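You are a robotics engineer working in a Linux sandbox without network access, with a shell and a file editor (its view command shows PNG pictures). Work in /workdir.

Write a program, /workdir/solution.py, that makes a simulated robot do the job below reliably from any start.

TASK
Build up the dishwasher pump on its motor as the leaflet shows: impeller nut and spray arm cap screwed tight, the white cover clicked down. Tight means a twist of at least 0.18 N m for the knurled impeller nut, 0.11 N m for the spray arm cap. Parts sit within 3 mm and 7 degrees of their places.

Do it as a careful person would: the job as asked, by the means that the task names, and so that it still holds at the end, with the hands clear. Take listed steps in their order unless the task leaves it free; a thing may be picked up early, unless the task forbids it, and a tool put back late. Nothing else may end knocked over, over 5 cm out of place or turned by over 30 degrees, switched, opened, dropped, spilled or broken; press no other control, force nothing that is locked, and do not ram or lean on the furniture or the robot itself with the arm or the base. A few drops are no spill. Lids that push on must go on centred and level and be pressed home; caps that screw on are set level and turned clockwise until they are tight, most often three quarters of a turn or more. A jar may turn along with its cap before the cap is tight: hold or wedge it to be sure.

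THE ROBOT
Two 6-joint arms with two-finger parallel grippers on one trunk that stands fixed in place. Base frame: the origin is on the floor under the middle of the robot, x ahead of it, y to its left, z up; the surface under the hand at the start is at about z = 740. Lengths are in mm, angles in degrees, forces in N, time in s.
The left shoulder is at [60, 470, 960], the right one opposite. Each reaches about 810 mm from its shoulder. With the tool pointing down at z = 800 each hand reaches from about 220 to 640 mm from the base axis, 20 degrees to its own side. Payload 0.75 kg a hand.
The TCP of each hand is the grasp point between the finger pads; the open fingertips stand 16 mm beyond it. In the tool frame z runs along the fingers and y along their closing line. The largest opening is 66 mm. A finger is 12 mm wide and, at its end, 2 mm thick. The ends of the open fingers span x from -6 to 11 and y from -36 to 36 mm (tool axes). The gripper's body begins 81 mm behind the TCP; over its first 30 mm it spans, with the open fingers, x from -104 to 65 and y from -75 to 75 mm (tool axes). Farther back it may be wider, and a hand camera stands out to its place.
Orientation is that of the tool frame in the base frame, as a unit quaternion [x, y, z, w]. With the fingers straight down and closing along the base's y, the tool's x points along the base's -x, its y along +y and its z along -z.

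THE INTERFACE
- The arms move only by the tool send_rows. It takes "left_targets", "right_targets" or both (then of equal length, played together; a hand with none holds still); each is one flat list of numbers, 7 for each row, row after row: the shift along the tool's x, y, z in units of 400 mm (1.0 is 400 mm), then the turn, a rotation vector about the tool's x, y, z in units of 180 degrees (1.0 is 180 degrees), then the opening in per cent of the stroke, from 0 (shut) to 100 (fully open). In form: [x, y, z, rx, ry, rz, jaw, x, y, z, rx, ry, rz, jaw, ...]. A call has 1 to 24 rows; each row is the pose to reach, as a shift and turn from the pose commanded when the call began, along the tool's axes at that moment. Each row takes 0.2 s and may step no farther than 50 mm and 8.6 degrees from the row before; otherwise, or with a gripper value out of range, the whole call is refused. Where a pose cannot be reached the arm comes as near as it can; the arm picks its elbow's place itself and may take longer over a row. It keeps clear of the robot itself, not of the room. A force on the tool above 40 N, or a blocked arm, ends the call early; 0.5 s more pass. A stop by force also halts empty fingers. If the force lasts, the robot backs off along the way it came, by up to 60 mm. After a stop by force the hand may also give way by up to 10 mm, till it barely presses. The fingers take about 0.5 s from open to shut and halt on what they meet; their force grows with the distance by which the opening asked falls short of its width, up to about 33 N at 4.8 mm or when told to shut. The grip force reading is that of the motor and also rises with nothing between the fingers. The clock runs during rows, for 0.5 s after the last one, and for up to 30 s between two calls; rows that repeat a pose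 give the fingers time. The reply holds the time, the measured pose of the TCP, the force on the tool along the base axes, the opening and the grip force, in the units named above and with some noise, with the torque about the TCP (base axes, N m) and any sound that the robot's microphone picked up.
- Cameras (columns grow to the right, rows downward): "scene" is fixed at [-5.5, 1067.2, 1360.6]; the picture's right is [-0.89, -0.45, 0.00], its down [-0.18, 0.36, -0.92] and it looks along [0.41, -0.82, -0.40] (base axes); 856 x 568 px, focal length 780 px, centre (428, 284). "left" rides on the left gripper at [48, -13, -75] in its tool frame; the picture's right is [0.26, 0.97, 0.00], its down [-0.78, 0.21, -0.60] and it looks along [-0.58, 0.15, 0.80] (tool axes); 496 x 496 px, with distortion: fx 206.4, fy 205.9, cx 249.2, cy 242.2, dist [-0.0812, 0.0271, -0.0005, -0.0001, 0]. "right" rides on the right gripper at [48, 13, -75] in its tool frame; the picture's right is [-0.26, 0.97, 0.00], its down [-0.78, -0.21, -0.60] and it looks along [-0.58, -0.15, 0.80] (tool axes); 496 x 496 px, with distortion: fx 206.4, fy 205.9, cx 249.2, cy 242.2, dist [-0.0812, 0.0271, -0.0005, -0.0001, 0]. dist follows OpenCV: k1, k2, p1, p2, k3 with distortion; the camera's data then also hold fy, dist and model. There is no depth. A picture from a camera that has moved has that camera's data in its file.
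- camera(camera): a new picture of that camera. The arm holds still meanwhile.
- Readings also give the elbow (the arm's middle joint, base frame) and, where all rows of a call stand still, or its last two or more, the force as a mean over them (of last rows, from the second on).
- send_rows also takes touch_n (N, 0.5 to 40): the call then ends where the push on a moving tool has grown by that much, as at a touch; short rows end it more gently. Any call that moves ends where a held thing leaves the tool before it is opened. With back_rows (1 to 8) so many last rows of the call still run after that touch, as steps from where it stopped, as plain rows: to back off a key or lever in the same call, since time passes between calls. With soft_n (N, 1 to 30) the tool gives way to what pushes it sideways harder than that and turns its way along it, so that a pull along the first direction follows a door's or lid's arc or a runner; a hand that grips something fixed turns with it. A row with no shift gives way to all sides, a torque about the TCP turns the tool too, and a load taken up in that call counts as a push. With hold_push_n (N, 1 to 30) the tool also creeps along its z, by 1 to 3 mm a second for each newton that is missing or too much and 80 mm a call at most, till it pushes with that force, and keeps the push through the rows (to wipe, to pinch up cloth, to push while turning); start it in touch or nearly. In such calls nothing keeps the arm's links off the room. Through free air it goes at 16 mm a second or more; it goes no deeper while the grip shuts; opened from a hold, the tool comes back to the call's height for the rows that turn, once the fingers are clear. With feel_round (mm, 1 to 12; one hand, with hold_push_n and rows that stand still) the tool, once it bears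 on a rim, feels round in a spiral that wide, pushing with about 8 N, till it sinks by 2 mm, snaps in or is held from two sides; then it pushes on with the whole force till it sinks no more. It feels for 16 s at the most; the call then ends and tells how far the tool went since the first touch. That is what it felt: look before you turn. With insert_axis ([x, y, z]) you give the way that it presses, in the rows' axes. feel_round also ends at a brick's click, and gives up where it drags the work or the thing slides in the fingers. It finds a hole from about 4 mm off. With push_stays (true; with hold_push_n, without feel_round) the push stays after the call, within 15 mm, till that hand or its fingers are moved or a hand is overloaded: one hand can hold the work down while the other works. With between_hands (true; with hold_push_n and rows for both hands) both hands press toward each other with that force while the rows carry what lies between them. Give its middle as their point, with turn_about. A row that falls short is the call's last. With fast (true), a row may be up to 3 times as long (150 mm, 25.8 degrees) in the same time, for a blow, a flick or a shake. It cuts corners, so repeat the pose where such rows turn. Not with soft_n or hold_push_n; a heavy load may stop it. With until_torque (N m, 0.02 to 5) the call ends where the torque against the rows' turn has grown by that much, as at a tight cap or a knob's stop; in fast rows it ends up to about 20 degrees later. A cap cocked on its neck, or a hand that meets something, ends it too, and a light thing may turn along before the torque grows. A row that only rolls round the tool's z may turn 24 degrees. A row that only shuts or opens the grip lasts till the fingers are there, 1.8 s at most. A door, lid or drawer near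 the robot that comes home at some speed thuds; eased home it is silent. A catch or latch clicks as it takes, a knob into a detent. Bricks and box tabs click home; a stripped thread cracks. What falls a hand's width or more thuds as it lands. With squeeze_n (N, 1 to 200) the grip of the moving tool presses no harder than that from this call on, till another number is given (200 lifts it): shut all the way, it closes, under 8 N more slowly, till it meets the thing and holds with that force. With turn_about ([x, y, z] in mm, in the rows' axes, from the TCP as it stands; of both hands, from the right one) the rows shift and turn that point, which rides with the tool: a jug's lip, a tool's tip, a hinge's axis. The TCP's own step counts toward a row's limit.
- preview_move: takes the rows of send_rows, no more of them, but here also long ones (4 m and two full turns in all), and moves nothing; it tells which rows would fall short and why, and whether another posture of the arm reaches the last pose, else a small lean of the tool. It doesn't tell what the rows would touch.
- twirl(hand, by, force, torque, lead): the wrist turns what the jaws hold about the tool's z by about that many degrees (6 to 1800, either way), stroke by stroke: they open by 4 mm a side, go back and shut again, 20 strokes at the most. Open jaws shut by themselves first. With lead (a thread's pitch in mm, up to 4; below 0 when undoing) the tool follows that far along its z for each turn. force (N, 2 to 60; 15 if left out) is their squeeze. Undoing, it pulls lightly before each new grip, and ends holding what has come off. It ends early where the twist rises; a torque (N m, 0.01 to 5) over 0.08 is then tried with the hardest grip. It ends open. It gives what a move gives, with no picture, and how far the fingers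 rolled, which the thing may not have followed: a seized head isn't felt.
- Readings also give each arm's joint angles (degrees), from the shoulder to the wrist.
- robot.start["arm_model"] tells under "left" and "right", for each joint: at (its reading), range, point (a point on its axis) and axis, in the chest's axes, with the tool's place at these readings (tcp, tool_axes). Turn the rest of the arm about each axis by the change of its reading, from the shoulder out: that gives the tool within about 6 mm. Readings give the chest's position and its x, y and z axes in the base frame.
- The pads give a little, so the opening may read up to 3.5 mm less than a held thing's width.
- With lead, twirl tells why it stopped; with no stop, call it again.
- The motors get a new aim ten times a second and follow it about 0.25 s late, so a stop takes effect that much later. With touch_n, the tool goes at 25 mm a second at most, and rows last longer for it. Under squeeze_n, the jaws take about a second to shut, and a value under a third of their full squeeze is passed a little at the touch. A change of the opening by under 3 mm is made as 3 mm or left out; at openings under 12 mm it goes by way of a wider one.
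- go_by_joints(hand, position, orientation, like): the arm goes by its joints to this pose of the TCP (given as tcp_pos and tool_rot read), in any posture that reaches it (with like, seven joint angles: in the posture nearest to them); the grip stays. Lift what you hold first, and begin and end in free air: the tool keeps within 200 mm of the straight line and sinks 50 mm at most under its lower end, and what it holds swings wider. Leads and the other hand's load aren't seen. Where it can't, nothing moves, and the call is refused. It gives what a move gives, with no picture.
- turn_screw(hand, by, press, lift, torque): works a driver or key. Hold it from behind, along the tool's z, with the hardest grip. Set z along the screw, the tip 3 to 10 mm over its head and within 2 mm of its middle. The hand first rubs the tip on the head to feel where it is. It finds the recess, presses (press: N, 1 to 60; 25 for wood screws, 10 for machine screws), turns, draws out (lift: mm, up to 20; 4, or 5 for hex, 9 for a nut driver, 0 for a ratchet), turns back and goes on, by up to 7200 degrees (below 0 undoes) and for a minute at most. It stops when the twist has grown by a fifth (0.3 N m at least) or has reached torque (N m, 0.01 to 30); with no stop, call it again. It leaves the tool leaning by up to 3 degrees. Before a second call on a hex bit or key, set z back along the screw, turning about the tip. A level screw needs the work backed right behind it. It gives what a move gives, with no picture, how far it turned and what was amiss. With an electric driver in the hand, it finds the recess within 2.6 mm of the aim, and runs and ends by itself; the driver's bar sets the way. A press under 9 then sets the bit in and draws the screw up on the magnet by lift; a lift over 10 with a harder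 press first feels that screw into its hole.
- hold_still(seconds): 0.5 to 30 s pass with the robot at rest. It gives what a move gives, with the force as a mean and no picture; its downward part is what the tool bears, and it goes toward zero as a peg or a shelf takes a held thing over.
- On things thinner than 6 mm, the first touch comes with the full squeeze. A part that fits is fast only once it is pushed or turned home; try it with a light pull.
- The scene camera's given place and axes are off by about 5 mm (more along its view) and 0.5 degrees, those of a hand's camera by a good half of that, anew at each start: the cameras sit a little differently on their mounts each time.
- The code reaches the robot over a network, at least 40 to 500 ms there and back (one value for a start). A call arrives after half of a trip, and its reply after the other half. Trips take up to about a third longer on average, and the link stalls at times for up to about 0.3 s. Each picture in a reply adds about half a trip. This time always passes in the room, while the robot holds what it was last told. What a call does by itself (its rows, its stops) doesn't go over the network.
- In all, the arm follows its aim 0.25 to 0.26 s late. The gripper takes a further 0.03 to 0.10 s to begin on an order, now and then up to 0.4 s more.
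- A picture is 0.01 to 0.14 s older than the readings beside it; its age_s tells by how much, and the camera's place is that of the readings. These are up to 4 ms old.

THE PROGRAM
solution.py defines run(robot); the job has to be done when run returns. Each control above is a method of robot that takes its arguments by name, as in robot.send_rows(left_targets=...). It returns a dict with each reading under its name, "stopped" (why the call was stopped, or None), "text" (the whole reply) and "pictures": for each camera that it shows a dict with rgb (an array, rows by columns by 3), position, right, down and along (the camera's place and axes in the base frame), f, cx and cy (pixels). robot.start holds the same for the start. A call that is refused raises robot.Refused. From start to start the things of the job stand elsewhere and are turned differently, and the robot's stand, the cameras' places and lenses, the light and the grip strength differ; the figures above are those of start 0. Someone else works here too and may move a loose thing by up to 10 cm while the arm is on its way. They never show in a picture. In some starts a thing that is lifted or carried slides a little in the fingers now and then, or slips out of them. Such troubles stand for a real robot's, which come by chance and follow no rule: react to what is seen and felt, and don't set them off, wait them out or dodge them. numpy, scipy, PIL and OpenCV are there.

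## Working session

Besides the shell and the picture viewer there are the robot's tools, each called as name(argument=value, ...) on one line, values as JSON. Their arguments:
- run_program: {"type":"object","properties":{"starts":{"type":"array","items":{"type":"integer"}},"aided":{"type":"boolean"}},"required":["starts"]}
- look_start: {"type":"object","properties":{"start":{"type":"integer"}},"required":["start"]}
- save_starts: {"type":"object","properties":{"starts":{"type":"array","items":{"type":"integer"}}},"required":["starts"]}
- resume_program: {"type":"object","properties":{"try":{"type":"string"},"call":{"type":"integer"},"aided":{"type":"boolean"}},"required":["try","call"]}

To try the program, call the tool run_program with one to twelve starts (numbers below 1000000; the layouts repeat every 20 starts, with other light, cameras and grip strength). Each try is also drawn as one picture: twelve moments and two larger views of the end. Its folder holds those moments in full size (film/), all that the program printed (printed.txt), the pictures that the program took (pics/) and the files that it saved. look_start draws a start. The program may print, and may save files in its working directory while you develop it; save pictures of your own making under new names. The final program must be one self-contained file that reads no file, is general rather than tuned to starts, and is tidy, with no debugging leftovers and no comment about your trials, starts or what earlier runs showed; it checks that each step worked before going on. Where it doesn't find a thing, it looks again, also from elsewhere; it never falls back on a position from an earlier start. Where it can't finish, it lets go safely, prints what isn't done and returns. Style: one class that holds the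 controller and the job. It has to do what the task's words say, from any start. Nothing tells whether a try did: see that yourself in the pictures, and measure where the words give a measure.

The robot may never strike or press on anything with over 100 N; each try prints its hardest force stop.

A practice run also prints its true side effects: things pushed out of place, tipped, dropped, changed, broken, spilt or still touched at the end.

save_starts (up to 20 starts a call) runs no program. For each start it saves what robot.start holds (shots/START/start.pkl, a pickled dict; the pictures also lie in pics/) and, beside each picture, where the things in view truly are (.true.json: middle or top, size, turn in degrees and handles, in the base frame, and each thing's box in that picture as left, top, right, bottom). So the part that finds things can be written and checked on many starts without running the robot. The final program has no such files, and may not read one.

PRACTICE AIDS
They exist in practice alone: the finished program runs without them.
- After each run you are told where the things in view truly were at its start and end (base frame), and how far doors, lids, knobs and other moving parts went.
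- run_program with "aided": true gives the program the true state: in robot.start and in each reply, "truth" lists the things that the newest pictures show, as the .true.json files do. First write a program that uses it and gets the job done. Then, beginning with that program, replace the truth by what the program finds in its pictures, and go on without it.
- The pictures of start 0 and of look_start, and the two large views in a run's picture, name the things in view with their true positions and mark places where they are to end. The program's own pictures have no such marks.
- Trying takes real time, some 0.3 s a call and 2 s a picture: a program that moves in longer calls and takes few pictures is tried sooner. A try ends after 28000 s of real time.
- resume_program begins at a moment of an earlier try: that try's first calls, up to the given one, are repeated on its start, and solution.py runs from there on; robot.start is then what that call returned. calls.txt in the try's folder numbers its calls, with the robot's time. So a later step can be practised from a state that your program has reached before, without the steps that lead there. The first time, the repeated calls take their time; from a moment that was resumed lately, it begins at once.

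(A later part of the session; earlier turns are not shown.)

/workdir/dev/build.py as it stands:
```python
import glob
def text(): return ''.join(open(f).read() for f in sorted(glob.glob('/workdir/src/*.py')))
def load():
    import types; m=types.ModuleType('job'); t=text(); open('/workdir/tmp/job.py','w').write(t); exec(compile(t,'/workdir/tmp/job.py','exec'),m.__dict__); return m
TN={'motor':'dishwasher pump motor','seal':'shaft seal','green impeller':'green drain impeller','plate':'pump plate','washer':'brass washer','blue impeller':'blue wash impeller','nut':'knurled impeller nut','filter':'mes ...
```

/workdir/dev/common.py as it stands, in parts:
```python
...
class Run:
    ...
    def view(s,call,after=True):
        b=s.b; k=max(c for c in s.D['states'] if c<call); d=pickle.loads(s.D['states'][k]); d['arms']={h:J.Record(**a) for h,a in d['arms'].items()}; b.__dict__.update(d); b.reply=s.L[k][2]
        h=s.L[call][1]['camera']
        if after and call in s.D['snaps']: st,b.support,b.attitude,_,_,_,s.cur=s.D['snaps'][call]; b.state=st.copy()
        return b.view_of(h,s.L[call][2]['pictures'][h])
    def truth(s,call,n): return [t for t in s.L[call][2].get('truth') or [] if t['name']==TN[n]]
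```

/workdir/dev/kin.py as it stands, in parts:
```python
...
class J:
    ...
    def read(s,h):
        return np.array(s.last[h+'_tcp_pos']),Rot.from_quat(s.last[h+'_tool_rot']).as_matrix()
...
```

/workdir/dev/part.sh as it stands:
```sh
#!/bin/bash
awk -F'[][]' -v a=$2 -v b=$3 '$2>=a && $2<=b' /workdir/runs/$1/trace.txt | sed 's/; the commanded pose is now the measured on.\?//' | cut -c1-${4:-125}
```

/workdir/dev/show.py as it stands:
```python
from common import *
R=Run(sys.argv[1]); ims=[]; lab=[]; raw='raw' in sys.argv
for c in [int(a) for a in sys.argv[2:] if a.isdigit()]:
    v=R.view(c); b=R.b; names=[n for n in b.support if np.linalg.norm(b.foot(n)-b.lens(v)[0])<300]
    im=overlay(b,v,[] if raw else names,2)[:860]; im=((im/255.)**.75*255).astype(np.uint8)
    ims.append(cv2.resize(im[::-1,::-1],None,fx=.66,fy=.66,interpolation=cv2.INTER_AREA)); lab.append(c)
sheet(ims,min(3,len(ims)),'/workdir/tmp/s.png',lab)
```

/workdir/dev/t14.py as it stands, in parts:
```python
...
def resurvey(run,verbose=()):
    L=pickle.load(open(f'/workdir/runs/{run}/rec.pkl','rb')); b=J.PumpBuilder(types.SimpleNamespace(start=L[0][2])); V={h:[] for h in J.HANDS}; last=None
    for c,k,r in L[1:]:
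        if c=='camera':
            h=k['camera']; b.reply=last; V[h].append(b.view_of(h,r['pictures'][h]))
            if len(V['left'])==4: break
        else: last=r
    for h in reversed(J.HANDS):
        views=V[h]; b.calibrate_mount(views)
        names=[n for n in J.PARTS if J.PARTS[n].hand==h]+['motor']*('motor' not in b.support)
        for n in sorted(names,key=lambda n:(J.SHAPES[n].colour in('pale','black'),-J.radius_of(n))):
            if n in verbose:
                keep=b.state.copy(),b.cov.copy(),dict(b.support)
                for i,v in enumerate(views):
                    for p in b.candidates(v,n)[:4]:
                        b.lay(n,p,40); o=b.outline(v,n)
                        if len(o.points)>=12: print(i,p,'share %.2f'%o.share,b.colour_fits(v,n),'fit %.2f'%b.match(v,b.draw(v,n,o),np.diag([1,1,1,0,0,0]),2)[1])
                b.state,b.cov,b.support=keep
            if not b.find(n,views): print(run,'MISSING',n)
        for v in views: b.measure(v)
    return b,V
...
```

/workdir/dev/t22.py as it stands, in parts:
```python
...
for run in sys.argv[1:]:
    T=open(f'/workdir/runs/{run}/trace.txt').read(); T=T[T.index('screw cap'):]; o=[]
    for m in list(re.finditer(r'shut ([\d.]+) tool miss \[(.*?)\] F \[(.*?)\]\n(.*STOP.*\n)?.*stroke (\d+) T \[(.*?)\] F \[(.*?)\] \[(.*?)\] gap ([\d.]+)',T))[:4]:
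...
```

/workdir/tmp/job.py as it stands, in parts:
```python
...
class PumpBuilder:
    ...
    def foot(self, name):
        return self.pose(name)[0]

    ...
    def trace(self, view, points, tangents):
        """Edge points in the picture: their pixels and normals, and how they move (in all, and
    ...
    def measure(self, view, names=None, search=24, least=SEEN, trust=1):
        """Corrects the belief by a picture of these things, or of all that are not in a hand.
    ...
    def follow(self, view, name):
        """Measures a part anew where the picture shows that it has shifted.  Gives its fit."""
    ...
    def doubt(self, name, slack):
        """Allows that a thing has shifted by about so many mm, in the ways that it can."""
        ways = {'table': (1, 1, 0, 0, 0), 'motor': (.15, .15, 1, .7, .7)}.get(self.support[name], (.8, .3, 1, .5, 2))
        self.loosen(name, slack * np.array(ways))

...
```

run_program(starts=[150,151,152,153,154,155,156,157,158,159,160,163], aided=true)

```text
start 150: the program ran to its end; ended at 1302 s after 952 calls; force stops 0; side effects: none; picture: runs/068_start150/film.png
truly, at the start (base frame, mm): dishwasher pump motor middle [508.0, -41.0, 801.0], turned -15.0 degrees; shaft seal middle [377.0, 110.0, 748.0], turned -90.0 degrees; green drain impeller middle [420.0, 186.0, 758.0], turned -81.0 degrees; pump plate middle [401.0, 300.0, 750.0], turned -90.0 degrees; brass washer middle [447.0, 110.0, 748.0], turned -90.0 degrees; blue wash impeller middle [532.0, 141.0, 754.0], turned -90.0 degrees; mesh filter middle [558.0, 279.0, 766.0], turned 86.0 degrees; red bearing ring middle [457.0, -220.0, 748.0], turned -91.0 degrees; red bearing ring middle [456.0, -295.0, 748.0], turned -91.0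 degrees; spray arm middle [484.0, -405.0, 753.0], turned -1.0 degrees; knurled impeller nut middle [612.0, 141.0, 750.0], turned -90.0 degrees; pump cover middle [566.0, -262.0, 795.0], turned -91.0 degrees; spray arm cap middle [377.0, -258.0, 757.0], turned -91.0 degrees; spray arm tray middle [485.0, -320.0, 746.0], turned -91.0 degrees; wide pump tray middle [491.0, 225.0, 746.0], turned -90.0 degrees; pump leaflet middle [770.0, -52.0, 873.0], turned -90.0 degrees
truly, at the end (base frame, mm): dishwasher pump motor middle [354.0, -25.0, 801.0], turned -41.0 degrees; pump plate middle [354.0, -25.0, 816.0], turned -123.0 degrees; blue wash impeller middle [354.0, -25.0, 842.0], turned -114.0 degrees; mesh filter middle [354.0, -26.0, 809.0], turned 51.0 degrees; red bearing ring middle [354.0, -25.0, 902.0], turned -67.0 degrees; red bearing ring middle [354.0, -25.0, 876.0], turned -58.0 degrees; spray arm middle [354.0, -26.0, 889.0], turned 15.0 degrees; knurled impeller nut middle [354.0, -25.0, 858.0], turned -149.0 degrees; pump cover middle [354.0, -25.0, 865.0], turned -56.0 degrees; spray arm cap middle [354.0, -25.0, 920.0], turned -83.0 degrees; spray arm tray middle [485.0, -320.0, 746.0], turned -91.0 degrees; wide pump tray middle [491.0, 225.0, 746.0], turned -90.0 degrees; nylon bearing ring middle [605.0, 605.0, 744.0], turned -90.0 degrees; ginger tin middle [435.0, -785.0, 778.0], turned -95.0 degrees
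The pump is built up.
calls 953 clock 1301.7 cpu 45

start 151: the program ran to its end; ended at 1132 s after 936 calls; force stops 0; side effects: none; picture: runs/068_start151/film.png
truly, at the start (base frame, mm): dishwasher pump motor middle [530.0, -111.0, 801.0], turned -76.0 degrees; shaft seal middle [362.0, 51.0, 748.0], turned -90.0 degrees; green drain impeller middle [425.0, 131.0, 758.0], turned 130.0 degrees; pump plate middle [364.0, 248.0, 750.0], turned 57.0 degrees; brass washer middle [432.0, 51.0, 748.0], turned -90.0 degrees; blue wash impeller middle [517.0, 81.0, 754.0], turned -90.0 degrees; mesh filter middle [546.0, 232.0, 766.0], turned -90.0 degrees; red bearing ring middle [450.0, -295.0, 748.0], turned -90.0 degrees; red bearing ring middle [386.0, -406.0, 748.0], turned 164.0 degrees; spray arm middle [478.0, -481.0, 753.0], turned 0.0 degrees; knurled impeller nut middle [597.0, 82.0, 750.0], turned -90.0 degrees; pump cover middle [559.0, -336.0, 795.0], turned -90.0 degrees; spray arm cap middle [369.0, -335.0, 757.0], turned -90.0 degrees; wide pump tray middle [477.0, 166.0, 746.0], turned -90.0 degrees; spray arm tray middle [479.0, -396.0, 746.0], turned -90.0 degrees
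truly, at the end (base frame, mm): dishwasher pump motor middle [343.0, -75.0, 801.0], turned -133.0 degrees; pump plate middle [343.0, -75.0, 816.0], turned 31.0 degrees; blue wash impeller middle [343.0, -75.0, 842.0], turned -112.0 degrees; mesh filter middle [343.0, -75.0, 809.0], turned -126.0 degrees; red bearing ring middle [343.0, -75.0, 876.0], turned -60.0 degrees; red bearing ring middle [343.0, -75.0, 902.0], turned -146.0 degrees; spray arm middle [343.0, -75.0, 889.0], turned 15.0 degrees; knurled impeller nut middle [343.0, -75.0, 858.0], turned -149.0 degrees; pump cover middle [343.0, -75.0, 865.0], turned -51.0 degrees; spray arm cap middle [343.0, -75.0, 920.0], turned -74.0 degrees; spray arm tray middle [479.0, -396.0, 746.0], turned -90.0 degrees; wide pump tray middle [477.0, 166.0, 746.0], turned -90.0 degrees; nylon bearing ring middle [605.0, 555.0, 744.0], turned -90.0 degrees
The pump is built up.
calls 937 clock 1132.2 cpu 44

start 152: the program ran to its end; ended at 907 s after 927 calls; force stops 0; side effects: none; picture: runs/068_start152/film.png
truly, at the start (base frame, mm): dishwasher pump motor middle [424.0, -51.0, 801.0], turned 142.0 degrees; shaft seal middle [369.0, 115.0, 748.0], turned -89.0 degrees; green drain impeller middle [364.0, 213.0, 758.0], turned -83.0 degrees; pump plate middle [391.0, 305.0, 750.0], turned -89.0 degrees; brass washer middle [439.0, 116.0, 748.0], turned -89.0 degrees; blue wash impeller middle [523.0, 147.0, 754.0], turned -89.0 degrees; mesh filter middle [574.0, 292.0, 766.0], turned 150.0 degrees; red bearing ring middle [461.0, -235.0, 748.0], turned -90.0 degrees; red bearing ring middle [351.0, -333.0, 748.0], turned 12.0 degrees; spray arm middle [499.0, -450.0, 753.0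], turned -169.0 degrees; knurled impeller nut middle [603.0, 148.0, 750.0], turned -89.0 degrees; pump cover middle [571.0, -274.0, 795.0], turned -90.0 degrees; spray arm cap middle [381.0, -275.0, 757.0], turned -90.0 degrees; wide pump tray middle [482.0, 232.0, 746.0], turned -89.0 degrees; spray arm tray middle [492.0, -335.0, 746.0], turned -90.0 degrees
truly, at the end (base frame, mm): dishwasher pump motor middle [345.0, -16.0, 801.0], turned 128.0 degrees; pump plate middle [345.0, -16.0, 816.0], turned -123.0 degrees; blue wash impeller middle [345.0, -16.0, 842.0], turned -115.0 degrees; mesh filter middle [344.0, -17.0, 809.0], turned 113.0 degrees; red bearing ring middle [345.0, -16.0, 876.0], turned -62.0 degrees; red bearing ring middle [345.0, -16.0, 902.0], turned 69.0 degrees; spray arm middle [345.0, -16.0, 889.0], turned -165.0 degrees; knurled impeller nut middle [345.0, -16.0, 858.0], turned -139.0 degrees; pump cover middle [345.0, -16.0, 865.0], turned -53.0 degrees; spray arm cap middle [345.0, -16.0, 920.0], turned -63.0 degrees; spray arm tray middle [491.0, -335.0, 746.0], turned -90.0 degrees; wide pump tray middle [482.0, 232.0, 746.0], turned -89.0 degrees; nylon bearing ring middle [605.0, 605.0, 744.0], turned -90.0 degrees; ginger tin middle [435.0, -785.0, 778.0], turned -95.0 degrees
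The pump is built up.
calls 928 clock 906.9 cpu 43

start 153: the program ran to its end; ended at 942 s after 902 calls; force stops 0; side effects: none; picture: runs/068_start153/film.png
truly, at the start (base frame, mm): dishwasher pump motor middle [527.0, -56.0, 801.0], turned -124.0 degrees; shaft seal middle [419.0, 127.0, 748.0], turned -91.0 degrees; green drain impeller middle [431.0, 206.0, 758.0], turned -91.0 degrees; pump plate middle [438.0, 341.0, 750.0], turned -102.0 degrees; brass washer middle [489.0, 125.0, 748.0], turned -91.0 degrees; blue wash impeller middle [575.0, 153.0, 754.0], turned -91.0 degrees; mesh filter middle [608.0, 302.0, 766.0], turned -91.0 degrees; red bearing ring middle [495.0, -227.0, 748.0], turned -90.0 degrees; red bearing ring middle [448.0, -342.0, 748.0], turned -168.0 degrees; spray arm middle [525.0, -412.0, 753.0], turned 0.0 degrees; knurled impeller nut middle [655.0, 151.0, 750.0], turned -91.0 degrees; pump cover middle [605.0, -267.0, 795.0], turned -90.0 degrees; spray arm cap middle [415.0, -267.0, 757.0], turned -90.0 degrees; spray arm tray middle [525.0, -327.0, 746.0], turned -90.0 degrees; wide pump tray middle [537.0, 239.0, 746.0], turned -91.0 degrees
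truly, at the end (base frame, mm): dishwasher pump motor middle [393.0, -46.0, 801.0], turned -155.0 degrees; pump plate middle [393.0, -46.0, 816.0], turned -140.0 degrees; blue wash impeller middle [393.0, -46.0, 842.0], turned -120.0 degrees; mesh filter middle [393.0, -47.0, 809.0], turned -129.0 degrees; red bearing ring middle [393.0, -46.0, 902.0], turned -67.0 degrees; red bearing ring middle [393.0, -46.0, 876.0], turned -135.0 degrees; spray arm middle [393.0, -46.0, 889.0], turned 15.0 degrees; knurled impeller nut middle [393.0, -46.0, 858.0], turned -157.0 degrees; pump cover middle [393.0, -46.0, 865.0], turned -59.0 degrees; spray arm cap middle [393.0, -46.0, 920.0], turned -81.0 degrees; spray arm tray middle [525.0, -327.0, 746.0], turned -90.0 degrees; wide pump tray middle [537.0, 239.0, 746.0], turned -91.0 degrees
The pump is built up.
calls 903 clock 941.9 cpu 43

start 154: the program ran to its end; ended at 1099 s after 941 calls; force stops 0; side effects: none; picture: runs/068_start154/film.png
truly, at the start (base frame, mm): dishwasher pump motor middle [544.0, 40.0, 801.0], turned 69.0 degrees; shaft seal middle [371.0, 220.0, 748.0], turned -89.0 degrees; green drain impeller middle [380.0, 300.0, 758.0], turned -89.0 degrees; pump plate middle [394.0, 411.0, 750.0], turned -89.0 degrees; brass washer middle [441.0, 221.0, 748.0], turned -89.0 degrees; blue wash impeller middle [525.0, 252.0, 754.0], turned -89.0 degrees; mesh filter middle [550.0, 371.0, 766.0], turned 93.0 degrees; red bearing ring middle [420.0, -149.0, 748.0], turned -88.0 degrees; red bearing ring middle [426.0, -262.0, 748.0], turned 119.0 degrees; spray arm middle [443.0, -361.0, 753.0], turned 169.0 degrees; knurled impeller nut middle [605.0, 253.0, 750.0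], turned -89.0 degrees; pump cover middle [531.0, -185.0, 795.0], turned -88.0 degrees; spray arm cap middle [342.0, -191.0, 757.0], turned -88.0 degrees; spray arm tray middle [453.0, -248.0, 746.0], turned -88.0 degrees; wide pump tray middle [484.0, 337.0, 746.0], turned -89.0 degrees
truly, at the end (base frame, mm): dishwasher pump motor middle [350.0, 16.0, 801.0], turned 95.0 degrees; pump plate middle [350.0, 16.0, 816.0], turned -138.0 degrees; mesh filter middle [350.0, 15.0, 809.0], turned 49.0 degrees; red bearing ring middle [350.0, 16.0, 902.0], turned -144.0 degrees; spray arm middle [350.0, 16.0, 889.0], turned 122.0 degrees; pump cover middle [350.0, 16.0, 865.0], turned -134.0 degrees; spray arm cap middle [350.0, 16.0, 920.0], turned -163.0 degrees; wide pump tray middle [484.0, 337.0, 746.0], turned -89.0 degrees; spray arm tray middle [452.0, -248.0, 746.0], turned -88.0 degrees; ginger tin middle [435.0, -685.0, 778.0], turned -95.0 degrees; nutmeg tin middle [515.0, -685.0, 778.0], turned -84.0 degrees
839 cap: the cover came loose
The pump is built up.
calls 942 clock 1098.7 cpu 43

start 155: the program ran to its end; ended at 831 s after 872 calls; force stops 0; side effects: none; picture: runs/068_start155/film.png
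truly, at the start (base frame, mm): dishwasher pump motor middle [496.0, 43.0, 801.0], turned -87.0 degrees; shaft seal middle [298.0, 192.0, 748.0], turned -90.0 degrees; green drain impeller middle [310.0, 288.0, 758.0], turned 21.0 degrees; pump plate middle [334.0, 408.0, 750.0], turned -117.0 degrees; brass washer middle [368.0, 192.0, 748.0], turned -90.0 degrees; blue wash impeller middle [453.0, 221.0, 754.0], turned -90.0 degrees; mesh filter middle [484.0, 371.0, 766.0], turned -90.0 degrees; red bearing ring middle [366.0, -127.0, 748.0], turned -88.0 degrees; red bearing ring middle [327.0, -237.0, 748.0], turned -120.0 degrees; spray arm middle [404.0, -311.0, 753.0], turned 2.0 degrees; knurled impeller nut middle [533.0, 220.0, 750.0], turned -90.0 degrees; pump cover middle [478.0, -163.0, 795.0], turned -88.0 degrees; spray arm cap middle [288.0, -171.0, 757.0], turned -88.0 degrees; wide pump tray middle [414.0, 306.0, 746.0], turned -90.0 degrees; spray arm tray middle [400.0, -226.0, 746.0], turned -88.0 degrees
truly, at the end (base frame, mm): dishwasher pump motor middle [341.0, 15.0, 801.0], turned -42.0 degrees; mesh filter middle [340.0, 16.0, 809.0], turned -136.0 degrees; red bearing ring middle [341.0, 15.0, 876.0], turned -64.0 degrees; red bearing ring middle [341.0, 16.0, 902.0], turned -104.0 degrees; spray arm middle [341.0, 15.0, 889.0], turned 15.0 degrees; pump cover middle [341.0, 15.0, 865.0], turned -64.0 degrees; spray arm cap middle [341.0, 15.0, 920.0], turned -68.0 degrees; wide pump tray middle [414.0, 306.0, 746.0], turned -90.0 degrees; spray arm tray middle [400.0, -226.0, 746.0], turned -88.0 degrees; ginger tin middle [385.0, -685.0, 778.0], turned -95.0 degrees; nutmeg tin middle [465.0, -685.0, 778.0], turned -84.0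 degrees; moving label middle [605.0, -665.0, 815.0], turned -90.0 degrees; swivel spout middle [650.0, 605.0, 792.0], turned -90.0 degrees
The pump is built up.
calls 873 clock 831.0 cpu 43

start 156: the program ran to its end; ended at 970 s after 927 calls; force stops 0; side effects: none; picture: runs/068_start156/film.png
truly, at the start (base frame, mm): dishwasher pump motor middle [459.0, 42.0, 801.0], turned 72.0 degrees; shaft seal middle [360.0, 207.0, 748.0], turned -90.0 degrees; green drain impeller middle [416.0, 283.0, 758.0], turned 28.0 degrees; pump plate middle [368.0, 400.0, 750.0], turned -180.0 degrees; brass washer middle [430.0, 207.0, 748.0], turned -90.0 degrees; blue wash impeller middle [515.0, 237.0, 754.0], turned -90.0 degrees; mesh filter middle [545.0, 387.0, 766.0], turned -90.0 degrees; red bearing ring middle [442.0, -129.0, 748.0], turned -91.0 degrees; red bearing ring middle [414.0, -249.0, 748.0], turned -75.0 degrees; spray arm middle [469.0, -315.0, 753.0], turned -1.0 degrees; knurled impeller nut middle [595.0, 237.0, 750.0], turned -90.0 degrees; pump cover middle [551.0, -171.0, 795.0], turned -91.0 degrees; spray arm cap middle [361.0, -168.0, 757.0], turned -91.0 degrees; spray arm tray middle [470.0, -230.0, 746.0], turned -91.0 degrees; wide pump tray middle [475.0, 322.0, 746.0], turned -90.0 degrees
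truly, at the end (base frame, mm): dishwasher pump motor middle [338.0, 19.0, 801.0], turned 106.0 degrees; mesh filter middle [339.0, 19.0, 809.0], turned -140.0 degrees; red bearing ring middle [338.0, 19.0, 902.0], turned -78.0 degrees; spray arm middle [338.0, 19.0, 889.0], turned 16.0 degrees; pump cover middle [338.0, 19.0, 865.0], turned -63.0 degrees; spray arm cap middle [338.0, 19.0, 920.0], turned -91.0 degrees; wide pump tray middle [475.0, 322.0, 746.0], turned -90.0 degrees; spray arm tray middle [470.0, -230.0, 746.0], turned -91.0 degrees; ginger tin middle [435.0, -685.0, 778.0], turned -95.0 degrees; nutmeg tin middle [515.0, -685.0, 778.0], turned -84.0 degrees
552 cover: stopped (right hand): the held thing left the tool; the commanded pose is now the measured one
747 upper ring: the upper ring is not where it was
The pump is built up.
calls 928 clock 969.7 cpu 45

start 157: the program ran to its end; ended at 1026 s after 982 calls; force stops 0; side effects: none; picture: runs/068_start157/film.png
truly, at the start (base frame, mm): dishwasher pump motor middle [473.0, 7.0, 801.0], turned -93.0 degrees; shaft seal middle [317.0, 149.0, 748.0], turned -89.0 degrees; green drain impeller middle [355.0, 219.0, 758.0], turned -44.0 degrees; pump plate middle [367.0, 376.0, 750.0], turned 88.0 degrees; brass washer middle [387.0, 150.0, 748.0], turned -89.0 degrees; blue wash impeller middle [471.0, 182.0, 754.0], turned -89.0 degrees; mesh filter middle [498.0, 333.0, 766.0], turned -89.0 degrees; red bearing ring middle [374.0, -181.0, 748.0], turned -86.0 degrees; red bearing ring middle [399.0, -247.0, 748.0], turned 34.0 degrees; spray arm middle [429.0, -387.0, 753.0], turned 169.0 degrees; knurled impeller nut middle [551.0, 184.0, 750.0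], turned -89.0 degrees; pump cover middle [486.0, -214.0, 795.0], turned -86.0 degrees; spray arm cap middle [297.0, -227.0, 757.0], turned -86.0 degrees; wide pump tray middle [429.0, 266.0, 746.0], turned -89.0 degrees; spray arm tray middle [410.0, -279.0, 746.0], turned -86.0 degrees; pump leaflet middle [713.0, -19.0, 873.0], turned -89.0 degrees
truly, at the end (base frame, mm): dishwasher pump motor middle [348.0, -12.0, 801.0], turned -54.0 degrees; pump plate middle [347.0, -12.0, 816.0], turned 45.0 degrees; blue wash impeller middle [348.0, -11.0, 842.0], turned -112.0 degrees; mesh filter middle [349.0, -13.0, 809.0], turned -127.0 degrees; red bearing ring middle [348.0, -12.0, 876.0], turned -76.0 degrees; red bearing ring middle [348.0, -12.0, 902.0], turned 59.0 degrees; spray arm middle [348.0, -12.0, 889.0], turned -165.0 degrees; knurled impeller nut middle [348.0, -12.0, 858.0], turned -151.0 degrees; pump cover middle [348.0, -12.0, 865.0], turned -59.0 degrees; spray arm cap middle [348.0, -12.0, 920.0], turned -75.0 degrees; spray arm tray middle [410.0, -279.0, 746.0], turned -86.0 degrees; wide pump tray middle [429.0, 267.0, 746.0], turned -89.0 degrees; ginger tin middle [385.0, -735.0, 778.0], turned -95.0 degrees; nutmeg tin middle [465.0, -735.0, 778.0], turned -84.0 degrees; swivel spout middle [650.0, 555.0, 792.0], turned -90.0 degrees; nylon bearing ring middle [555.0, 655.0, 744.0], turned -90.0 degrees
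230 washer: the washer is not where it was
695 lower ring: the lower ring is not on its seat
The pump is built up.
calls 983 clock 1025.7 cpu 47

start 158: the program ran to its end; ended at 1365 s after 1055 calls; force stops 0; side effects: none; picture: runs/068_start158/film.png
truly, at the start (base frame, mm): dishwasher pump motor middle [433.0, -90.0, 801.0], turned 77.0 degrees; shaft seal middle [360.0, 57.0, 748.0], turned -90.0 degrees; green drain impeller middle [397.0, 126.0, 758.0], turned -40.0 degrees; pump plate middle [382.0, 268.0, 750.0], turned 141.0 degrees; brass washer middle [430.0, 57.0, 748.0], turned -90.0 degrees; blue wash impeller middle [515.0, 87.0, 754.0], turned -90.0 degrees; mesh filter middle [570.0, 260.0, 766.0], turned -73.0 degrees; red bearing ring middle [429.0, -273.0, 748.0], turned -91.0 degrees; red bearing ring middle [419.0, -560.0, 744.0], turned 52.0 degrees; spray arm middle [453.0, -410.0, 753.0], turned -176.0 degrees; knurled impeller nut middle [595.0, 87.0, 750.0], turned -90.0 degrees; pump cover middle [538.0, -314.0, 795.0], turned -91.0 degrees; spray arm cap middle [348.0, -311.0, 757.0], turned -91.0 degrees; wide pump tray middle [475.0, 172.0, 746.0], turned -90.0 degrees; spray arm tray middle [457.0, -373.0, 746.0], turned -91.0 degrees; pump leaflet middle [765.0, -103.0, 873.0], turned -90.0 degrees
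truly, at the end (base frame, mm): dishwasher pump motor middle [330.0, -67.0, 801.0], turned 51.0 degrees; pump plate middle [330.0, -66.0, 816.0], turned 110.0 degrees; blue wash impeller middle [330.0, -66.0, 842.0], turned -114.0 degrees; mesh filter middle [331.0, -68.0, 809.0], turned -115.0 degrees; red bearing ring middle [330.0, -67.0, 876.0], turned -63.0 degrees; red bearing ring middle [330.0, -66.0, 902.0], turned -171.0 degrees; spray arm middle [330.0, -67.0, 889.0], turned -165.0 degrees; knurled impeller nut middle [330.0, -67.0, 858.0], turned -148.0 degrees; pump cover middle [330.0, -67.0, 865.0], turned -53.0 degrees; spray arm cap middle [330.0, -67.0, 920.0], turned -64.0 degrees; spray arm tray middle [457.0, -373.0, 746.0], turned -91.0 degrees; wide pump tray middle [475.0, 172.0, 746.0], turned -90.0 degrees; nylon bearing ring middle [605.0, 555.0, 744.0], turned -90.0 degrees; nylon bearing ring middle [605.0, 630.0, 744.0], turned -90.0 degrees
The pump is built up.
calls 1056 clock 1364.5 cpu 48

start 159: the program ran to its end; ended at 1047 s after 1079 calls; force stops 0; side effects: none; picture: runs/068_start159/film.png
truly, at the start (base frame, mm): dishwasher pump motor middle [450.0, 45.0, 801.0], turned 89.0 degrees; shaft seal middle [360.0, 207.0, 748.0], turned -90.0 degrees; green drain impeller middle [345.0, 282.0, 758.0], turned -5.0 degrees; pump plate middle [364.0, 397.0, 750.0], turned 134.0 degrees; brass washer middle [430.0, 207.0, 748.0], turned -90.0 degrees; blue wash impeller middle [515.0, 237.0, 754.0], turned -90.0 degrees; mesh filter middle [529.0, 402.0, 766.0], turned 87.0 degrees; red bearing ring middle [440.0, -126.0, 748.0], turned -88.0 degrees; red bearing ring middle [348.0, -228.0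, 748.0], turned -103.0 degrees; spray arm middle [476.0, -309.0, 753.0], turned 2.0 degrees; knurled impeller nut middle [595.0, 237.0, 750.0], turned -90.0 degrees; pump cover middle [551.0, -162.0, 795.0], turned -88.0 degrees; spray arm cap middle [361.0, -168.0, 757.0], turned -88.0 degrees; spray arm tray middle [473.0, -224.0, 746.0], turned -88.0 degrees; wide pump tray middle [475.0, 322.0, 746.0], turned -90.0 degrees
truly, at the end (base frame, mm): dishwasher pump motor middle [346.0, 19.0, 801.0], turned 105.0 degrees; mesh filter middle [347.0, 19.0, 809.0], turned 40.0 degrees; red bearing ring middle [346.0, 19.0, 902.0], turned -69.0 degrees; red bearing ring middle [346.0, 19.0, 876.0], turned -68.0 degrees; spray arm middle [346.0, 19.0, 889.0], turned 21.0 degrees; pump cover middle [346.0, 19.0, 865.0], turned -56.0 degrees; spray arm cap middle [346.0, 19.0, 920.0], turned -99.0 degrees; wide pump tray middle [475.0, 322.0, 746.0], turned -90.0 degrees; spray arm tray middle [473.0, -224.0, 746.0], turned -88.0 degrees; ginger tin middle [435.0, -685.0, 778.0], turned -95.0 degrees; nutmeg tin middle [515.0, -685.0, 778.0], turned -84.0 degrees
98 seal: the motor is not where it was
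942 cap: the cover came loose
The pump is built up.
calls 1080 clock 1047.3 cpu 47

start 160: the program ran to its end; ended at 1103 s after 1168 calls; force stops 0; side effects: none; picture: runs/068_start160/film.png
truly, at the start (base frame, mm): dishwasher pump motor middle [613.0, -53.0, 801.0], turned 12.0 degrees; shaft seal middle [410.0, 107.0, 748.0], turned -90.0 degrees; green drain impeller middle [420.0, 187.0, 758.0], turned -90.0 degrees; pump plate middle [435.0, 297.0, 750.0], turned -90.0 degrees; brass washer middle [480.0, 107.0, 748.0], turned -90.0 degrees; blue wash impeller middle [565.0, 137.0, 754.0], turned -90.0 degrees; mesh filter middle [609.0, 304.0, 766.0], turned -16.0 degrees; red bearing ring middle [498.0, -249.0, 748.0], turned -89.0 degrees; red bearing ring middle [464.0, -352.0, 748.0], turned 59.0 degrees; spray arm middle [532.0, -434.0, 753.0], turned 1.0 degrees; knurled impeller nut middle [645.0, 137.0, 750.0], turned -90.0 degrees; pump cover middle [609.0, -287.0, 795.0], turned -89.0 degrees; spray arm cap middle [419.0, -291.0, 757.0], turned -89.0 degrees; wide pump tray middle [525.0, 222.0, 746.0], turned -90.0 degrees; spray arm tray middle [530.0, -349.0, 746.0], turned -89.0 degrees
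truly, at the end (base frame, mm): dishwasher pump motor middle [395.0, -51.0, 801.0], turned 3.0 degrees; mesh filter middle [395.0, -51.0, 809.0], turned -53.0 degrees; red bearing ring middle [394.0, -51.0, 902.0], turned -105.0 degrees; spray arm middle [395.0, -50.0, 889.0], turned 15.0 degrees; pump cover middle [395.0, -51.0, 865.0], turned -97.0 degrees; spray arm cap middle [395.0, -51.0, 920.0], turned -64.0 degrees; spray arm tray middle [530.0, -349.0, 746.0], turned -89.0 degrees; wide pump tray middle [525.0, 222.0, 746.0], turned -90.0 degrees
679 cover: the motor is not where it was
733 cover: the motor is not where it was
The pump is built up.
calls 1169 clock 1102.9 cpu 57

start 163: the program ran to its end; ended at 1098 s after 1058 calls; force stops 0; side effects: none; picture: runs/068_start163/film.png
truly, at the start (base frame, mm): dishwasher pump motor middle [474.0, 49.0, 801.0], turned 25.0 degrees; shaft seal middle [310.0, 207.0, 748.0], turned -90.0 degrees; green drain impeller middle [308.0, 295.0, 758.0], turned -109.0 degrees; pump plate middle [340.0, 411.0, 750.0], turned 39.0 degrees; brass washer middle [380.0, 207.0, 748.0], turned -90.0 degrees; blue wash impeller middle [465.0, 237.0, 754.0], turned -90.0 degrees; mesh filter middle [495.0, 387.0, 766.0], turned -90.0 degrees; red bearing ring middle [395.0, -127.0, 748.0], turned -90.0 degrees; red bearing ring middle [421.0, -409.0, 744.0], turned 161.0 degrees; spray arm middle [425.0, -312.0, 753.0], turned 0.0 degrees; knurled impeller nut middle [545.0, 237.0, 750.0], turned -90.0 degrees; pump cover middle [505.0, -167.0, 795.0], turned -90.0 degrees; spray arm cap middle [315.0, -167.0, 757.0], turned -90.0 degrees; wide pump tray middle [425.0, 322.0, 746.0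], turned -90.0 degrees; spray arm tray middle [425.0, -227.0, 746.0], turned -90.0 degrees; pump leaflet middle [720.0, 48.0, 873.0], turned -90.0 degrees
truly, at the end (base frame, mm): dishwasher pump motor middle [335.0, 15.0, 801.0], turned 61.0 degrees; mesh filter middle [334.0, 15.0, 809.0], turned -141.0 degrees; red bearing ring middle [334.0, 15.0, 902.0], turned 136.0 degrees; spray arm middle [335.0, 15.0, 889.0], turned 18.0 degrees; pump cover middle [335.0, 15.0, 865.0], turned -64.0 degrees; spray arm cap middle [335.0, 15.0, 920.0], turned -92.0 degrees; wide pump tray middle [425.0, 322.0, 746.0], turned -90.0 degrees; spray arm tray middle [425.0, -227.0, 746.0], turned -90.0 degrees; ginger tin middle [385.0, -685.0, 778.0], turned -95.0 degrees; nutmeg tin middle [465.0, -685.0, 778.0], turned -84.0 degrees; moving label middle [605.0, -665.0, 815.0], turned -90.0 degrees; swivel spout middle [650.0, 605.0, 792.0], turned -90.0 degrees
761 spray arm: the spray arm is not where it was
The pump is built up.
calls 1059 clock 1098.1 cpu 48
```

```bash
cd /workdir; dev/part.sh 068_start154 800 840 150; echo; dev/part.sh 068_start159 905 942 150; echo; dev/part.sh 068_start160 610 800 130 | cut -c1-110; dev/part.sh 068_start157 670 740 110
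```

```text
[801] check_seat right cap 173.5
[804]   -0.2 -0.3 173.2 t0.1 (0 0 173 t0) .66 m.76 g66.1 Fz-0
[804] screw cap
[813]   -0.1 -0.1 172.9 t0.1 (0 0 173 t0) .65 m.70 g66.1 Fz-2
[819]   0.0 -0.2 171.8 t0.3 (0 0 173 t0) .58 m.74 g57.1 Fz-2
[823]    shut 39.2 tool miss [-0.2 -0.7 -0.7] F [1.9, -2.6, 0.8]
[825]    stroke 288 T [0.02, -0.01, 0.02] F [-1.0, -0.1, 0.8] [ -0.4   0.3 183.4] gap 38.9 yaw -7.0
[829]   0.0 -0.4 170.7 t0.5 (0 0 171 t0) .60 m.76 g57.7 Fz-2
[833]    shut 39.8 tool miss [-0.4 -0.6  1. ] F [0.0, -0.9, 0.4]
[835]   STOP  ['heard: pop']
[835]    stroke 287 T [-0.05, -0.02, 0.03] F [0.1, 1.8, 0.2] [ -0.2   0.8 184.9] gap 38.6 yaw 80.0
[839] TROUBLE the cover came loose
[839] click_down

[905]    shut 39.8 tool miss [-0.2  0.  -1.6] F [0.8, -2.4, 0.8]
[907]    stroke 288 T [0.15, -0.01, 0.04] F [0.5, -0.8, 2.0] [ -0.5   1.  182.7] gap 38.4 yaw 81.0
[911]   -0.0 -0.4 169.6 t0.3 (0 0 170 t0) .60 m.76 g57.5 Fz-1
[916]    shut 39.4 tool miss [-0.9 -1.7  0.2] F [1.7, -3.6, 1.6]
[922]    shut 39.8 tool miss [-0.9 -0.4 -0.5] F [-0.7, -0.2, 1.0]
[924]    stroke 287 T [0.02, 0.04, 0.03] F [0.8, -0.5, 1.3] [ -0.7   0.4 182.5] gap 39.8 yaw 153.0
[928]   0.0 -0.6 168.1 t0.5 (0 0 168 t0) .64 m.76 g57.8 Fz-1
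[931]    shut 38.4 tool miss [-1.1 -0.8  0.7] F [-1.8, 0.2, 0.2]
[936]    shut 38.4 tool miss [-0.6 -0.3 -0.6] F [-0.1, 1.2, 0.3]
[938]   STOP stopped in row 23 (left hand): the torque grew by the amount asked ['heard: pop']
[938]    stroke 249 T [0.11, 0.06, -0.06] F [1.9, -2.2, 2.1] [  0.2   1.1 184.1] gap 38.8 yaw -88.0
[942] TROUBLE the cover came loose
[942] click_down

[612]    shut 2.5 tool miss [-0.2  0.2  0.2] F [-3.4, 1.6, -0.6]
[615]   212.6 354.9 37.5 t0.5 (211 357 36 t1) .62 m.00 g2.5 Fz-3 SHIFT[-1.8  0.5 -0.3]0.40>0.62
[623]   -1.6 0.9 142.2 t0.7 (-2 2 140 t1) .59 m.58 g2.5 Fz-1 SHIFT[-0.3  0.1 -0.2]0.48>0.59
[625]   -0.0 0.0 127.5 t0.1 (0 1 126 t0) .62 m.54 g2.5 Fz-1 ->128
[631]   0.4 0.4 64.1 t0.4 (0 1 62 t1) .64 m.44 g2.5 Fz1 ->65
[633]   0.1 0.9 57.5 t0.4 (0 2 56 t1) .68 m.52 g2.5 Fz1 ->59
[635]   0.8 0.1 54.2 t0.1 (0 1 53 t1) .64 m.58 g2.5 Fz0 ->54
[637]   -0.1 -0.5 49.6 t0.1 (0 0 48 t1) .56 m.45 g2.5 Fz1 ->49
[639]   0.2 -0.3 47.5 t0.1 (0 0 46 t1) .56 m.47 g2.5 Fz1 ->48
[645] check_seat left filter 46
[648]   0.1 -0.5 46.7 t0.1 (0 0 46 t0) .68 m.68 g66.0 Fz-0
[653] pick cover 0
[653] close_on right head 19 lean 8
[657]   213.2 -236.0 6.0 t0.1 (214 -236 4 t0) .63 m.00 g66.0 Fz-1
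[662]   213.2 -236.0 6.0 t0.1 (214 -236 4 t0) .59 m.00 g45.1 Fz1
[669]    shut 24.8 tool miss [1.3 0.1 1.5] F [-0.1, 1.0, -0.5]
[672]   213.3 -236.5 38.1 t0.3 (214 -236 36 t0) .54 m.00 g24.8 Fz-4
[679]   -1.8 -2.2 143.0 t0.1 (1 1 141 t0) .56 m.27 g24.8 Fz-2
[679] TROUBLE the motor is not where it was
[681] put_back cover
[699] search motor
[705]   395.0 -47.3 0.0 t0.0 (395 -51 0 t0) .31 m.75 g65.8 Fz-2
[705] found 395.0 -47.3 0.0 t0.0 (395 -51 0 t0)
[705] search cover
[709]   215.9 -237.9 4.1 t0.0 (216 -237 4 t0) .71 m.00 g65.8 Fz-1
[709] found 215.9 -237.9 4.1 t0.0 (216 -237 4 t0)
[709] pick cover 1
[709] close_on right head 19 lean 8
[711]   215.6 -238.2 4.8 t0.1 (216 -237 4 t0) .64 m.00 g65.8 Fz1
[716]   215.7 -238.0 5.2 t0.1 (216 -237 4 t0) .61 m.00 g44.9 Fz2
[723]    shut 24.8 tool miss [ 0.5 -0.5 -0.4] F [-0.1, 0.1, -0.1]
[726]   215.9 -239.1 39.1 t0.3 (216 -238 38 t0) .54 m.00 g24.8 Fz-3
[733]   -3.7 -0.3 143.8 t0.3 (0 3 143 t0) .45 m.26 g24.8 Fz-3
[733] TROUBLE the motor is not where it was
[734] put_back cover
[752] survey
[773]   215.1 -238.8 5.1 t0.2 (215 -237 4 t0) .40 m.64 g66.0 Fz-2
[776]   215.1 -238.8 5.1 t0.2 (215 -237 4 t0) .00 m.69 g66.0 Fz-2
[780]   215.1 -238.8 5.1 t0.2 (215 -237 4 t0) .00 m.00 g66.0 Fz-2
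[783]   215.1 -238.8 5.1 t0.2 (215 -237 4 t0) .00 m.00 g66.0 Fz0
[784] search motor
[789]   397.1 -48.7 0.0 t0.0 (395 -51 0 t0) .57 m.80 g65.8 Fz-2
[789] found 397.1 -48.7 0.0 t0.0 (395 -51 0 t0)
[789] pick cover 2
[789] close_on right head 60 lean 8
[793]   214.8 -238.0 4.5 t0.3 (215 -237 4 t0) .62 m.00 g65.8 Fz0
[798]   214.6 -237.8 4.5 t0.3 (215 -237 4 t0) .59 m.00 g44.9 Fz0
[670]   23.2 -169.1 37.4 t0.9 (26 -169 38 t0) .70 m.00 g38.4 Fz-2
[677]   1.8 -1.1 193.8 t0.1 (2 0 194 t1) .64 m.75 g38.4 Fz-1
[679]   0.5 0.6 182.6 t0.1 (1 1 183 t1) .65 m.74 g38.4 Fz0 ->185
[681]   -0.5 0.4 177.8 t0.1 (0 1 178 t1) .68 m.74 g38.4 Fz1 ->179
[683]   0.2 1.0 173.6 t0.1 (0 2 174 t1) .67 m.74 g38.4 Fz3 ->174
[685]   0.3 0.1 169.5 t10.1 (0 1 165 t12) .66 m.75 g38.4 Fz2 ->169 SHIFT[-0.1 -0.3 -0.6]0.30>0.66
[687]   0.1 -0.3 165.6 t9.8 (0 0 161 t12) .71 m.74 g38.1 Fz15 ->160 SHIFT[-0.3 -0.5  0.7]0.60>0.70
[692] check_seat right lower ring 133
[695]   0.0 0.0 133.0 t0.0 (0 0 161 t11) .14 m.75 g65.9 Fz-0
[695] TROUBLE the lower ring is not on its seat
[695] search lower ring
[697]   0.0 0.0 167.0 t0.0 (0 0 161 t11) .57 m.77 g65.9 Fz-1
[697] found 0.0 0.0 167.0 t0.0 (0 0 161 t11)
[697] pick lower ring 1
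[697] close_on right head 58 lean 8
[699]   0.3 0.1 165.3 t5.7 (0 0 161 t11) .67 m.77 g65.9 Fz2
[704]   0.2 -0.2 165.7 t8.2 (0 0 161 t11) .69 m.74 g60.2 Fz2
[708]    shut 38.1 tool miss [-0.4 -0.5 -1.3] F [-0.6, -1.7, -0.1]
[711]   0.6 -0.5 200.8 t8.7 (0 0 197 t11) .65 m.68 g38.1 Fz-2
[713]   -1.1 0.9 195.0 t0.1 (-2 1 195 t3) .66 m.75 g38.1 Fz0
[715]   0.6 0.1 184.3 t0.2 (0 0 185 t2) .64 m.74 g38.1 Fz0 ->185
[717]   1.0 0.6 179.0 t0.2 (0 0 180 t2) .66 m.74 g38.1 Fz0 ->179
[719]   -1.2 -0.4 178.2 t0.4 (-2 -1 178 t3) .65 m.74 g38.1 Fz0 ->179
[721]   -0.1 0.0 178.6 t0.2 (-1 0 179 t3) .65 m.73 g38.1 Fz-0 ->179
[723]   0.1 0.6 174.0 t0.1 (-1 0 174 t2) .64 m.74 g38.1 Fz3 ->174
[725]   0.2 0.6 169.6 t0.1 (-1 0 170 t2) .67 m.74 g38.1 Fz2 ->169
[727]   0.3 0.6 160.7 t0.1 (-1 0 161 t2) .57 m.74 g38.1 Fz2 ->160
[730]   0.4 0.7 138.2 t0.2 (-1 0 139 t2) .55 m.69 g38.1 Fz3 ->137
[735] check_seat right lower ring 133
[738]   -0.2 -0.4 132.8 t0.0 (0 0 132 t0) .66 m.77 g65.9 Fz1
[738] pick spray arm 0
```

```bash
cd /workdir/dev && export OMP_NUM_THREADS=1 && for f in ../runs/0[56]*/trace.txt; do awk -v n=$(echo $f | cut -d/ -f3) '/pick cover/{on=1} /check_seat.*cover|TROUBLE/{if(on&&s!="")print n, s; on=0; s=""} on&&/ g2[0-9]/&&/ m\./{for(i=1;i<=NF;i++) if($i ~ /^m\./) s=s" "substr($i,3)}' $f; done | awk '{m=99; for(i=3;i<=NF;i++) if($i+0<m) m=$i+0; print m, $0}' | sort -n | head -24; rm -f ../tmp/s.png; python3 show.py 068_start160 679 733 2>&1 | tail -3; dev/part.sh 2>/dev/null; ./part.sh 068_start160 800 850 110
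```

```text
26 068_start160  00 26
27 068_start160  00 27
28 060_start921  00 29 41 32 34 35 35 28 30 31
30 053_start83  00 30 37 36 39 35 35 34
65 054_start74  00 77 76 74 72 71 69 65 67 67
66 068_start154  00 71 71 66 68 67 68 69
67 060_start904  00 75 72 69 70 69 68 67 68
68 066_start124  00 75 74 70 70 68 69 69 70
69 060_start910  00 70 71 70 71 69 71 70 72
69 060_start935  00 70 70 69 69 73 69 71
69 066_start133  00 70 71 71 69 71 72 70
70 054_start77  00 72 70 71 73 73 73 72
70 060_start94  00 77 75 75 73 75 70 74 75
70 064_start128  00 70 72 73 70 71 72 71
70 068_start158  00 73 70 72 72 73 72 71
71 052_start62  00 75 75 74 73 73 71 73
71 054_start73  00 73 72 71 74 73 76 74
71 057_start98  00 73 75 72 71 72 75 73 73 74
71 063_start105  00 72 71 72 72 74 73 72
71 063_start107  00 74 72 73 71 72 72 72
71 064_start124  00 77 76 73 72 72 71 72
72 053_start68  00 76 75 73 74 72 74 74 74 74
72 057_start80  00 73 72 73 72 73 74 76 77
72 057_start89  00 75 75 73 74 72 72 72
[805]    shut 24.8 tool miss [ 0.3 -0.2  1.5] F [0.6, -0.1, -0.8]
[808]   214.9 -237.5 39.0 t0.3 (215 -237 38 t0) .59 m.00 g24.8 Fz-3
[815]   -0.1 1.0 142.5 t0.4 (-1 0 142 t0) .56 m.83 g24.8 Fz-2
[817]   -0.2 0.8 128.2 t0.1 (-1 0 128 t0) .55 m.82 g24.8 Fz0 ->128
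[821]   -0.2 0.2 94.5 t0.1 (-1 0 94 t0) .55 m.81 g24.8 Fz0 ->95
[823]   0.1 0.6 89.0 t0.1 (-1 0 89 t0) .56 m.81 g24.8 Fz0 ->89
[825]   -0.3 0.1 84.4 t0.1 (-1 0 84 t0) .57 m.81 g24.8 Fz-0 ->84
[827]   0.1 0.5 79.0 t0.1 (-1 0 79 t0) .57 m.80 g24.8 Fz1 ->79
[829]   0.9 0.2 78.6 t0.1 (0 0 78 t0) .53 m.81 g24.8 Fz-2 ->78
[834] check_seat right cover 74
[837]   0.2 0.2 74.3 t0.1 (-1 0 75 t0) .57 m.81 g65.8 Fz1
[837] click_down
[840]   0.1 0.2 74.4 t0.1 (-1 0 75 t0) .48 m.80 g65.8 Fz-2
[840] press_cover right
```

View /workdir/tmp/s.png

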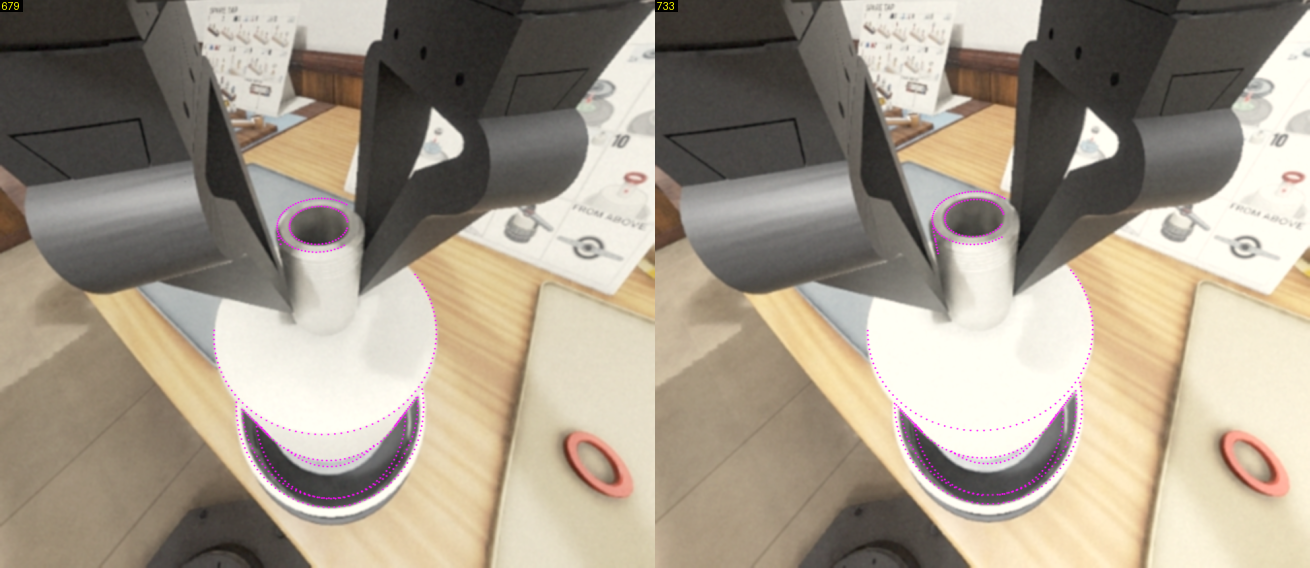

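```bash
cd /workdir/dev && export OMP_NUM_THREADS=1 && cat > t40.py <<'E'
from common import *
def go(run,call):
    R=Run(run); v=R.view(call,after=False); b=R.b
    print(run,call,'before',b.foot('motor'),'truth',R.truth(call,'motor')[0]['centre'] if R.truth(call,'motor') else None)
    b.follow(v,'cover')
    b.doubt('motor',4)
    om=b.match
    def m(view,drawn,cov,limit):
        c,f=om(view,drawn,cov,limit); print('   n',len(drawn.pixels),'fit %.2f'%f,'px',(drawn.motion@c).mean(0),'spread',np.sqrt(np.diag(cov))); return c,f
    b.match=m
    print({k:round(float(x),2) for k,x in b.measure(v).items()}, b.foot('motor'))
go('068_start160',679); go('068_start160',733)
import re
for run in('060_start921','053_start83'):
    T=open(f'/workdir/runs/{run}/trace.txt').read(); T=T[T.index('pick cover'):]; print('\n'.join(T.splitlines()[5:14]))
    c=int(T.splitlines()[6][1:].split(']')[0])
    try: go(run,c)
    except Exception as e: print(e)
E
python3 t40.py 2>&1 | cut -c1-170
```

```text
068_start160 679 before [395.78 -48.74 740.  ] truth [395.0, -51.0, 801.0]
   n 71 fit 0.71 px [ 0.37 -0.47] spread [0.89 1.17 1.11 0.2  0.3  0.3 ]
   n 57 fit 0.57 px [1.53 9.51] spread [4.11 2.96 2.9  0.17 0.29 0.29]
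   n 189 fit 0.72 px [ 1.14 -1.23] spread [4.19 3.05 2.93 0.27 0.33 0.33]
{'upper ring': 0.72, 'motor': 0.26, 'filter': 0.26} [397.83 -45.93 740.  ]
068_start160 733 before [395.   -47.28 740.  ] truth [395.0, -51.0, 801.0]
   n 70 fit 0.74 px [0. 0.] spread [0.9  1.16 1.07 0.22 0.29 0.28]
   n 60 fit 0.57 px [-0.98  8.98] spread [4.18 3.03 2.93 0.22 0.29 0.28]
   n 189 fit 0.72 px [-0.68 -1.74] spread [4.21 3.08 2.93 0.27 0.31 0.3 ]
{'upper ring': 0.75, 'motor': 0.28, 'filter': 0.25} [398.02 -46.14 740.  ]
[539] search cover
[543]   213.5 -243.1 2.4 t1.4 (217 -244 4 t0) .56 m.00 g65.9 Fz-2
[543] found 213.5 -243.1 2.4 t1.4 (217 -244 4 t0)
[543] pick cover 1
[543] close_on right head 27 lean 18
[545]   211.6 -240.7 0.7 t1.6 (217 -244 4 t0) .50 m.00 g65.9 Fz1
[550]   212.0 -241.9 0.5 t1.7 (217 -244 4 t0) .36 m.00 g45.1 Fz1
[557]    shut 25.0 tool miss [-0.1  0.7 -0.9] F [-0.8, -0.2, 0.0]
[560]   211.9 -242.2 30.9 t1.2 (220 -250 36 t1) .37 m.00 g25.0 Fz-3
060_start921 543 before [393.8   51.76 740.  ] truth [390.0, 58.0, 801.0]
'cover'
[645]   162.3 -179.3 36.8 t0.7 (161 -180 35 t1) .51 m.00 g24.9 Fz-3
[652]   -4.5 -3.4 140.9 t0.4 (-2 -2 142 t0) .53 m.30 g24.9 Fz-2
[654]   -1.5 -0.4 125.8 t0.2 (1 1 127 t0) .57 m.37 g24.9 Fz1 ->128
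[658]   -0.9 -0.2 94.9 t0.2 (2 2 95 t0) .52 m.36 g24.9 Fz-0 ->95
[660]   -0.5 -0.1 89.5 t0.2 (2 2 90 t0) .50 m.39 g24.9 Fz0 ->89
[662]   -0.9 -0.5 84.3 t0.2 (2 1 85 t0) .50 m.35 g24.9 Fz-0 ->84
[664]   -0.6 0.1 80.4 t0.1 (3 2 81 t0) .50 m.35 g24.9 Fz1 ->79
[666]   -0.9 -0.6 77.9 t0.2 (2 1 78 t0) .50 m.34 g24.9 Fz-1 ->78
[671] check_seat right cover 74
'types.SimpleNamespace' object has no attribute 'gains'
```

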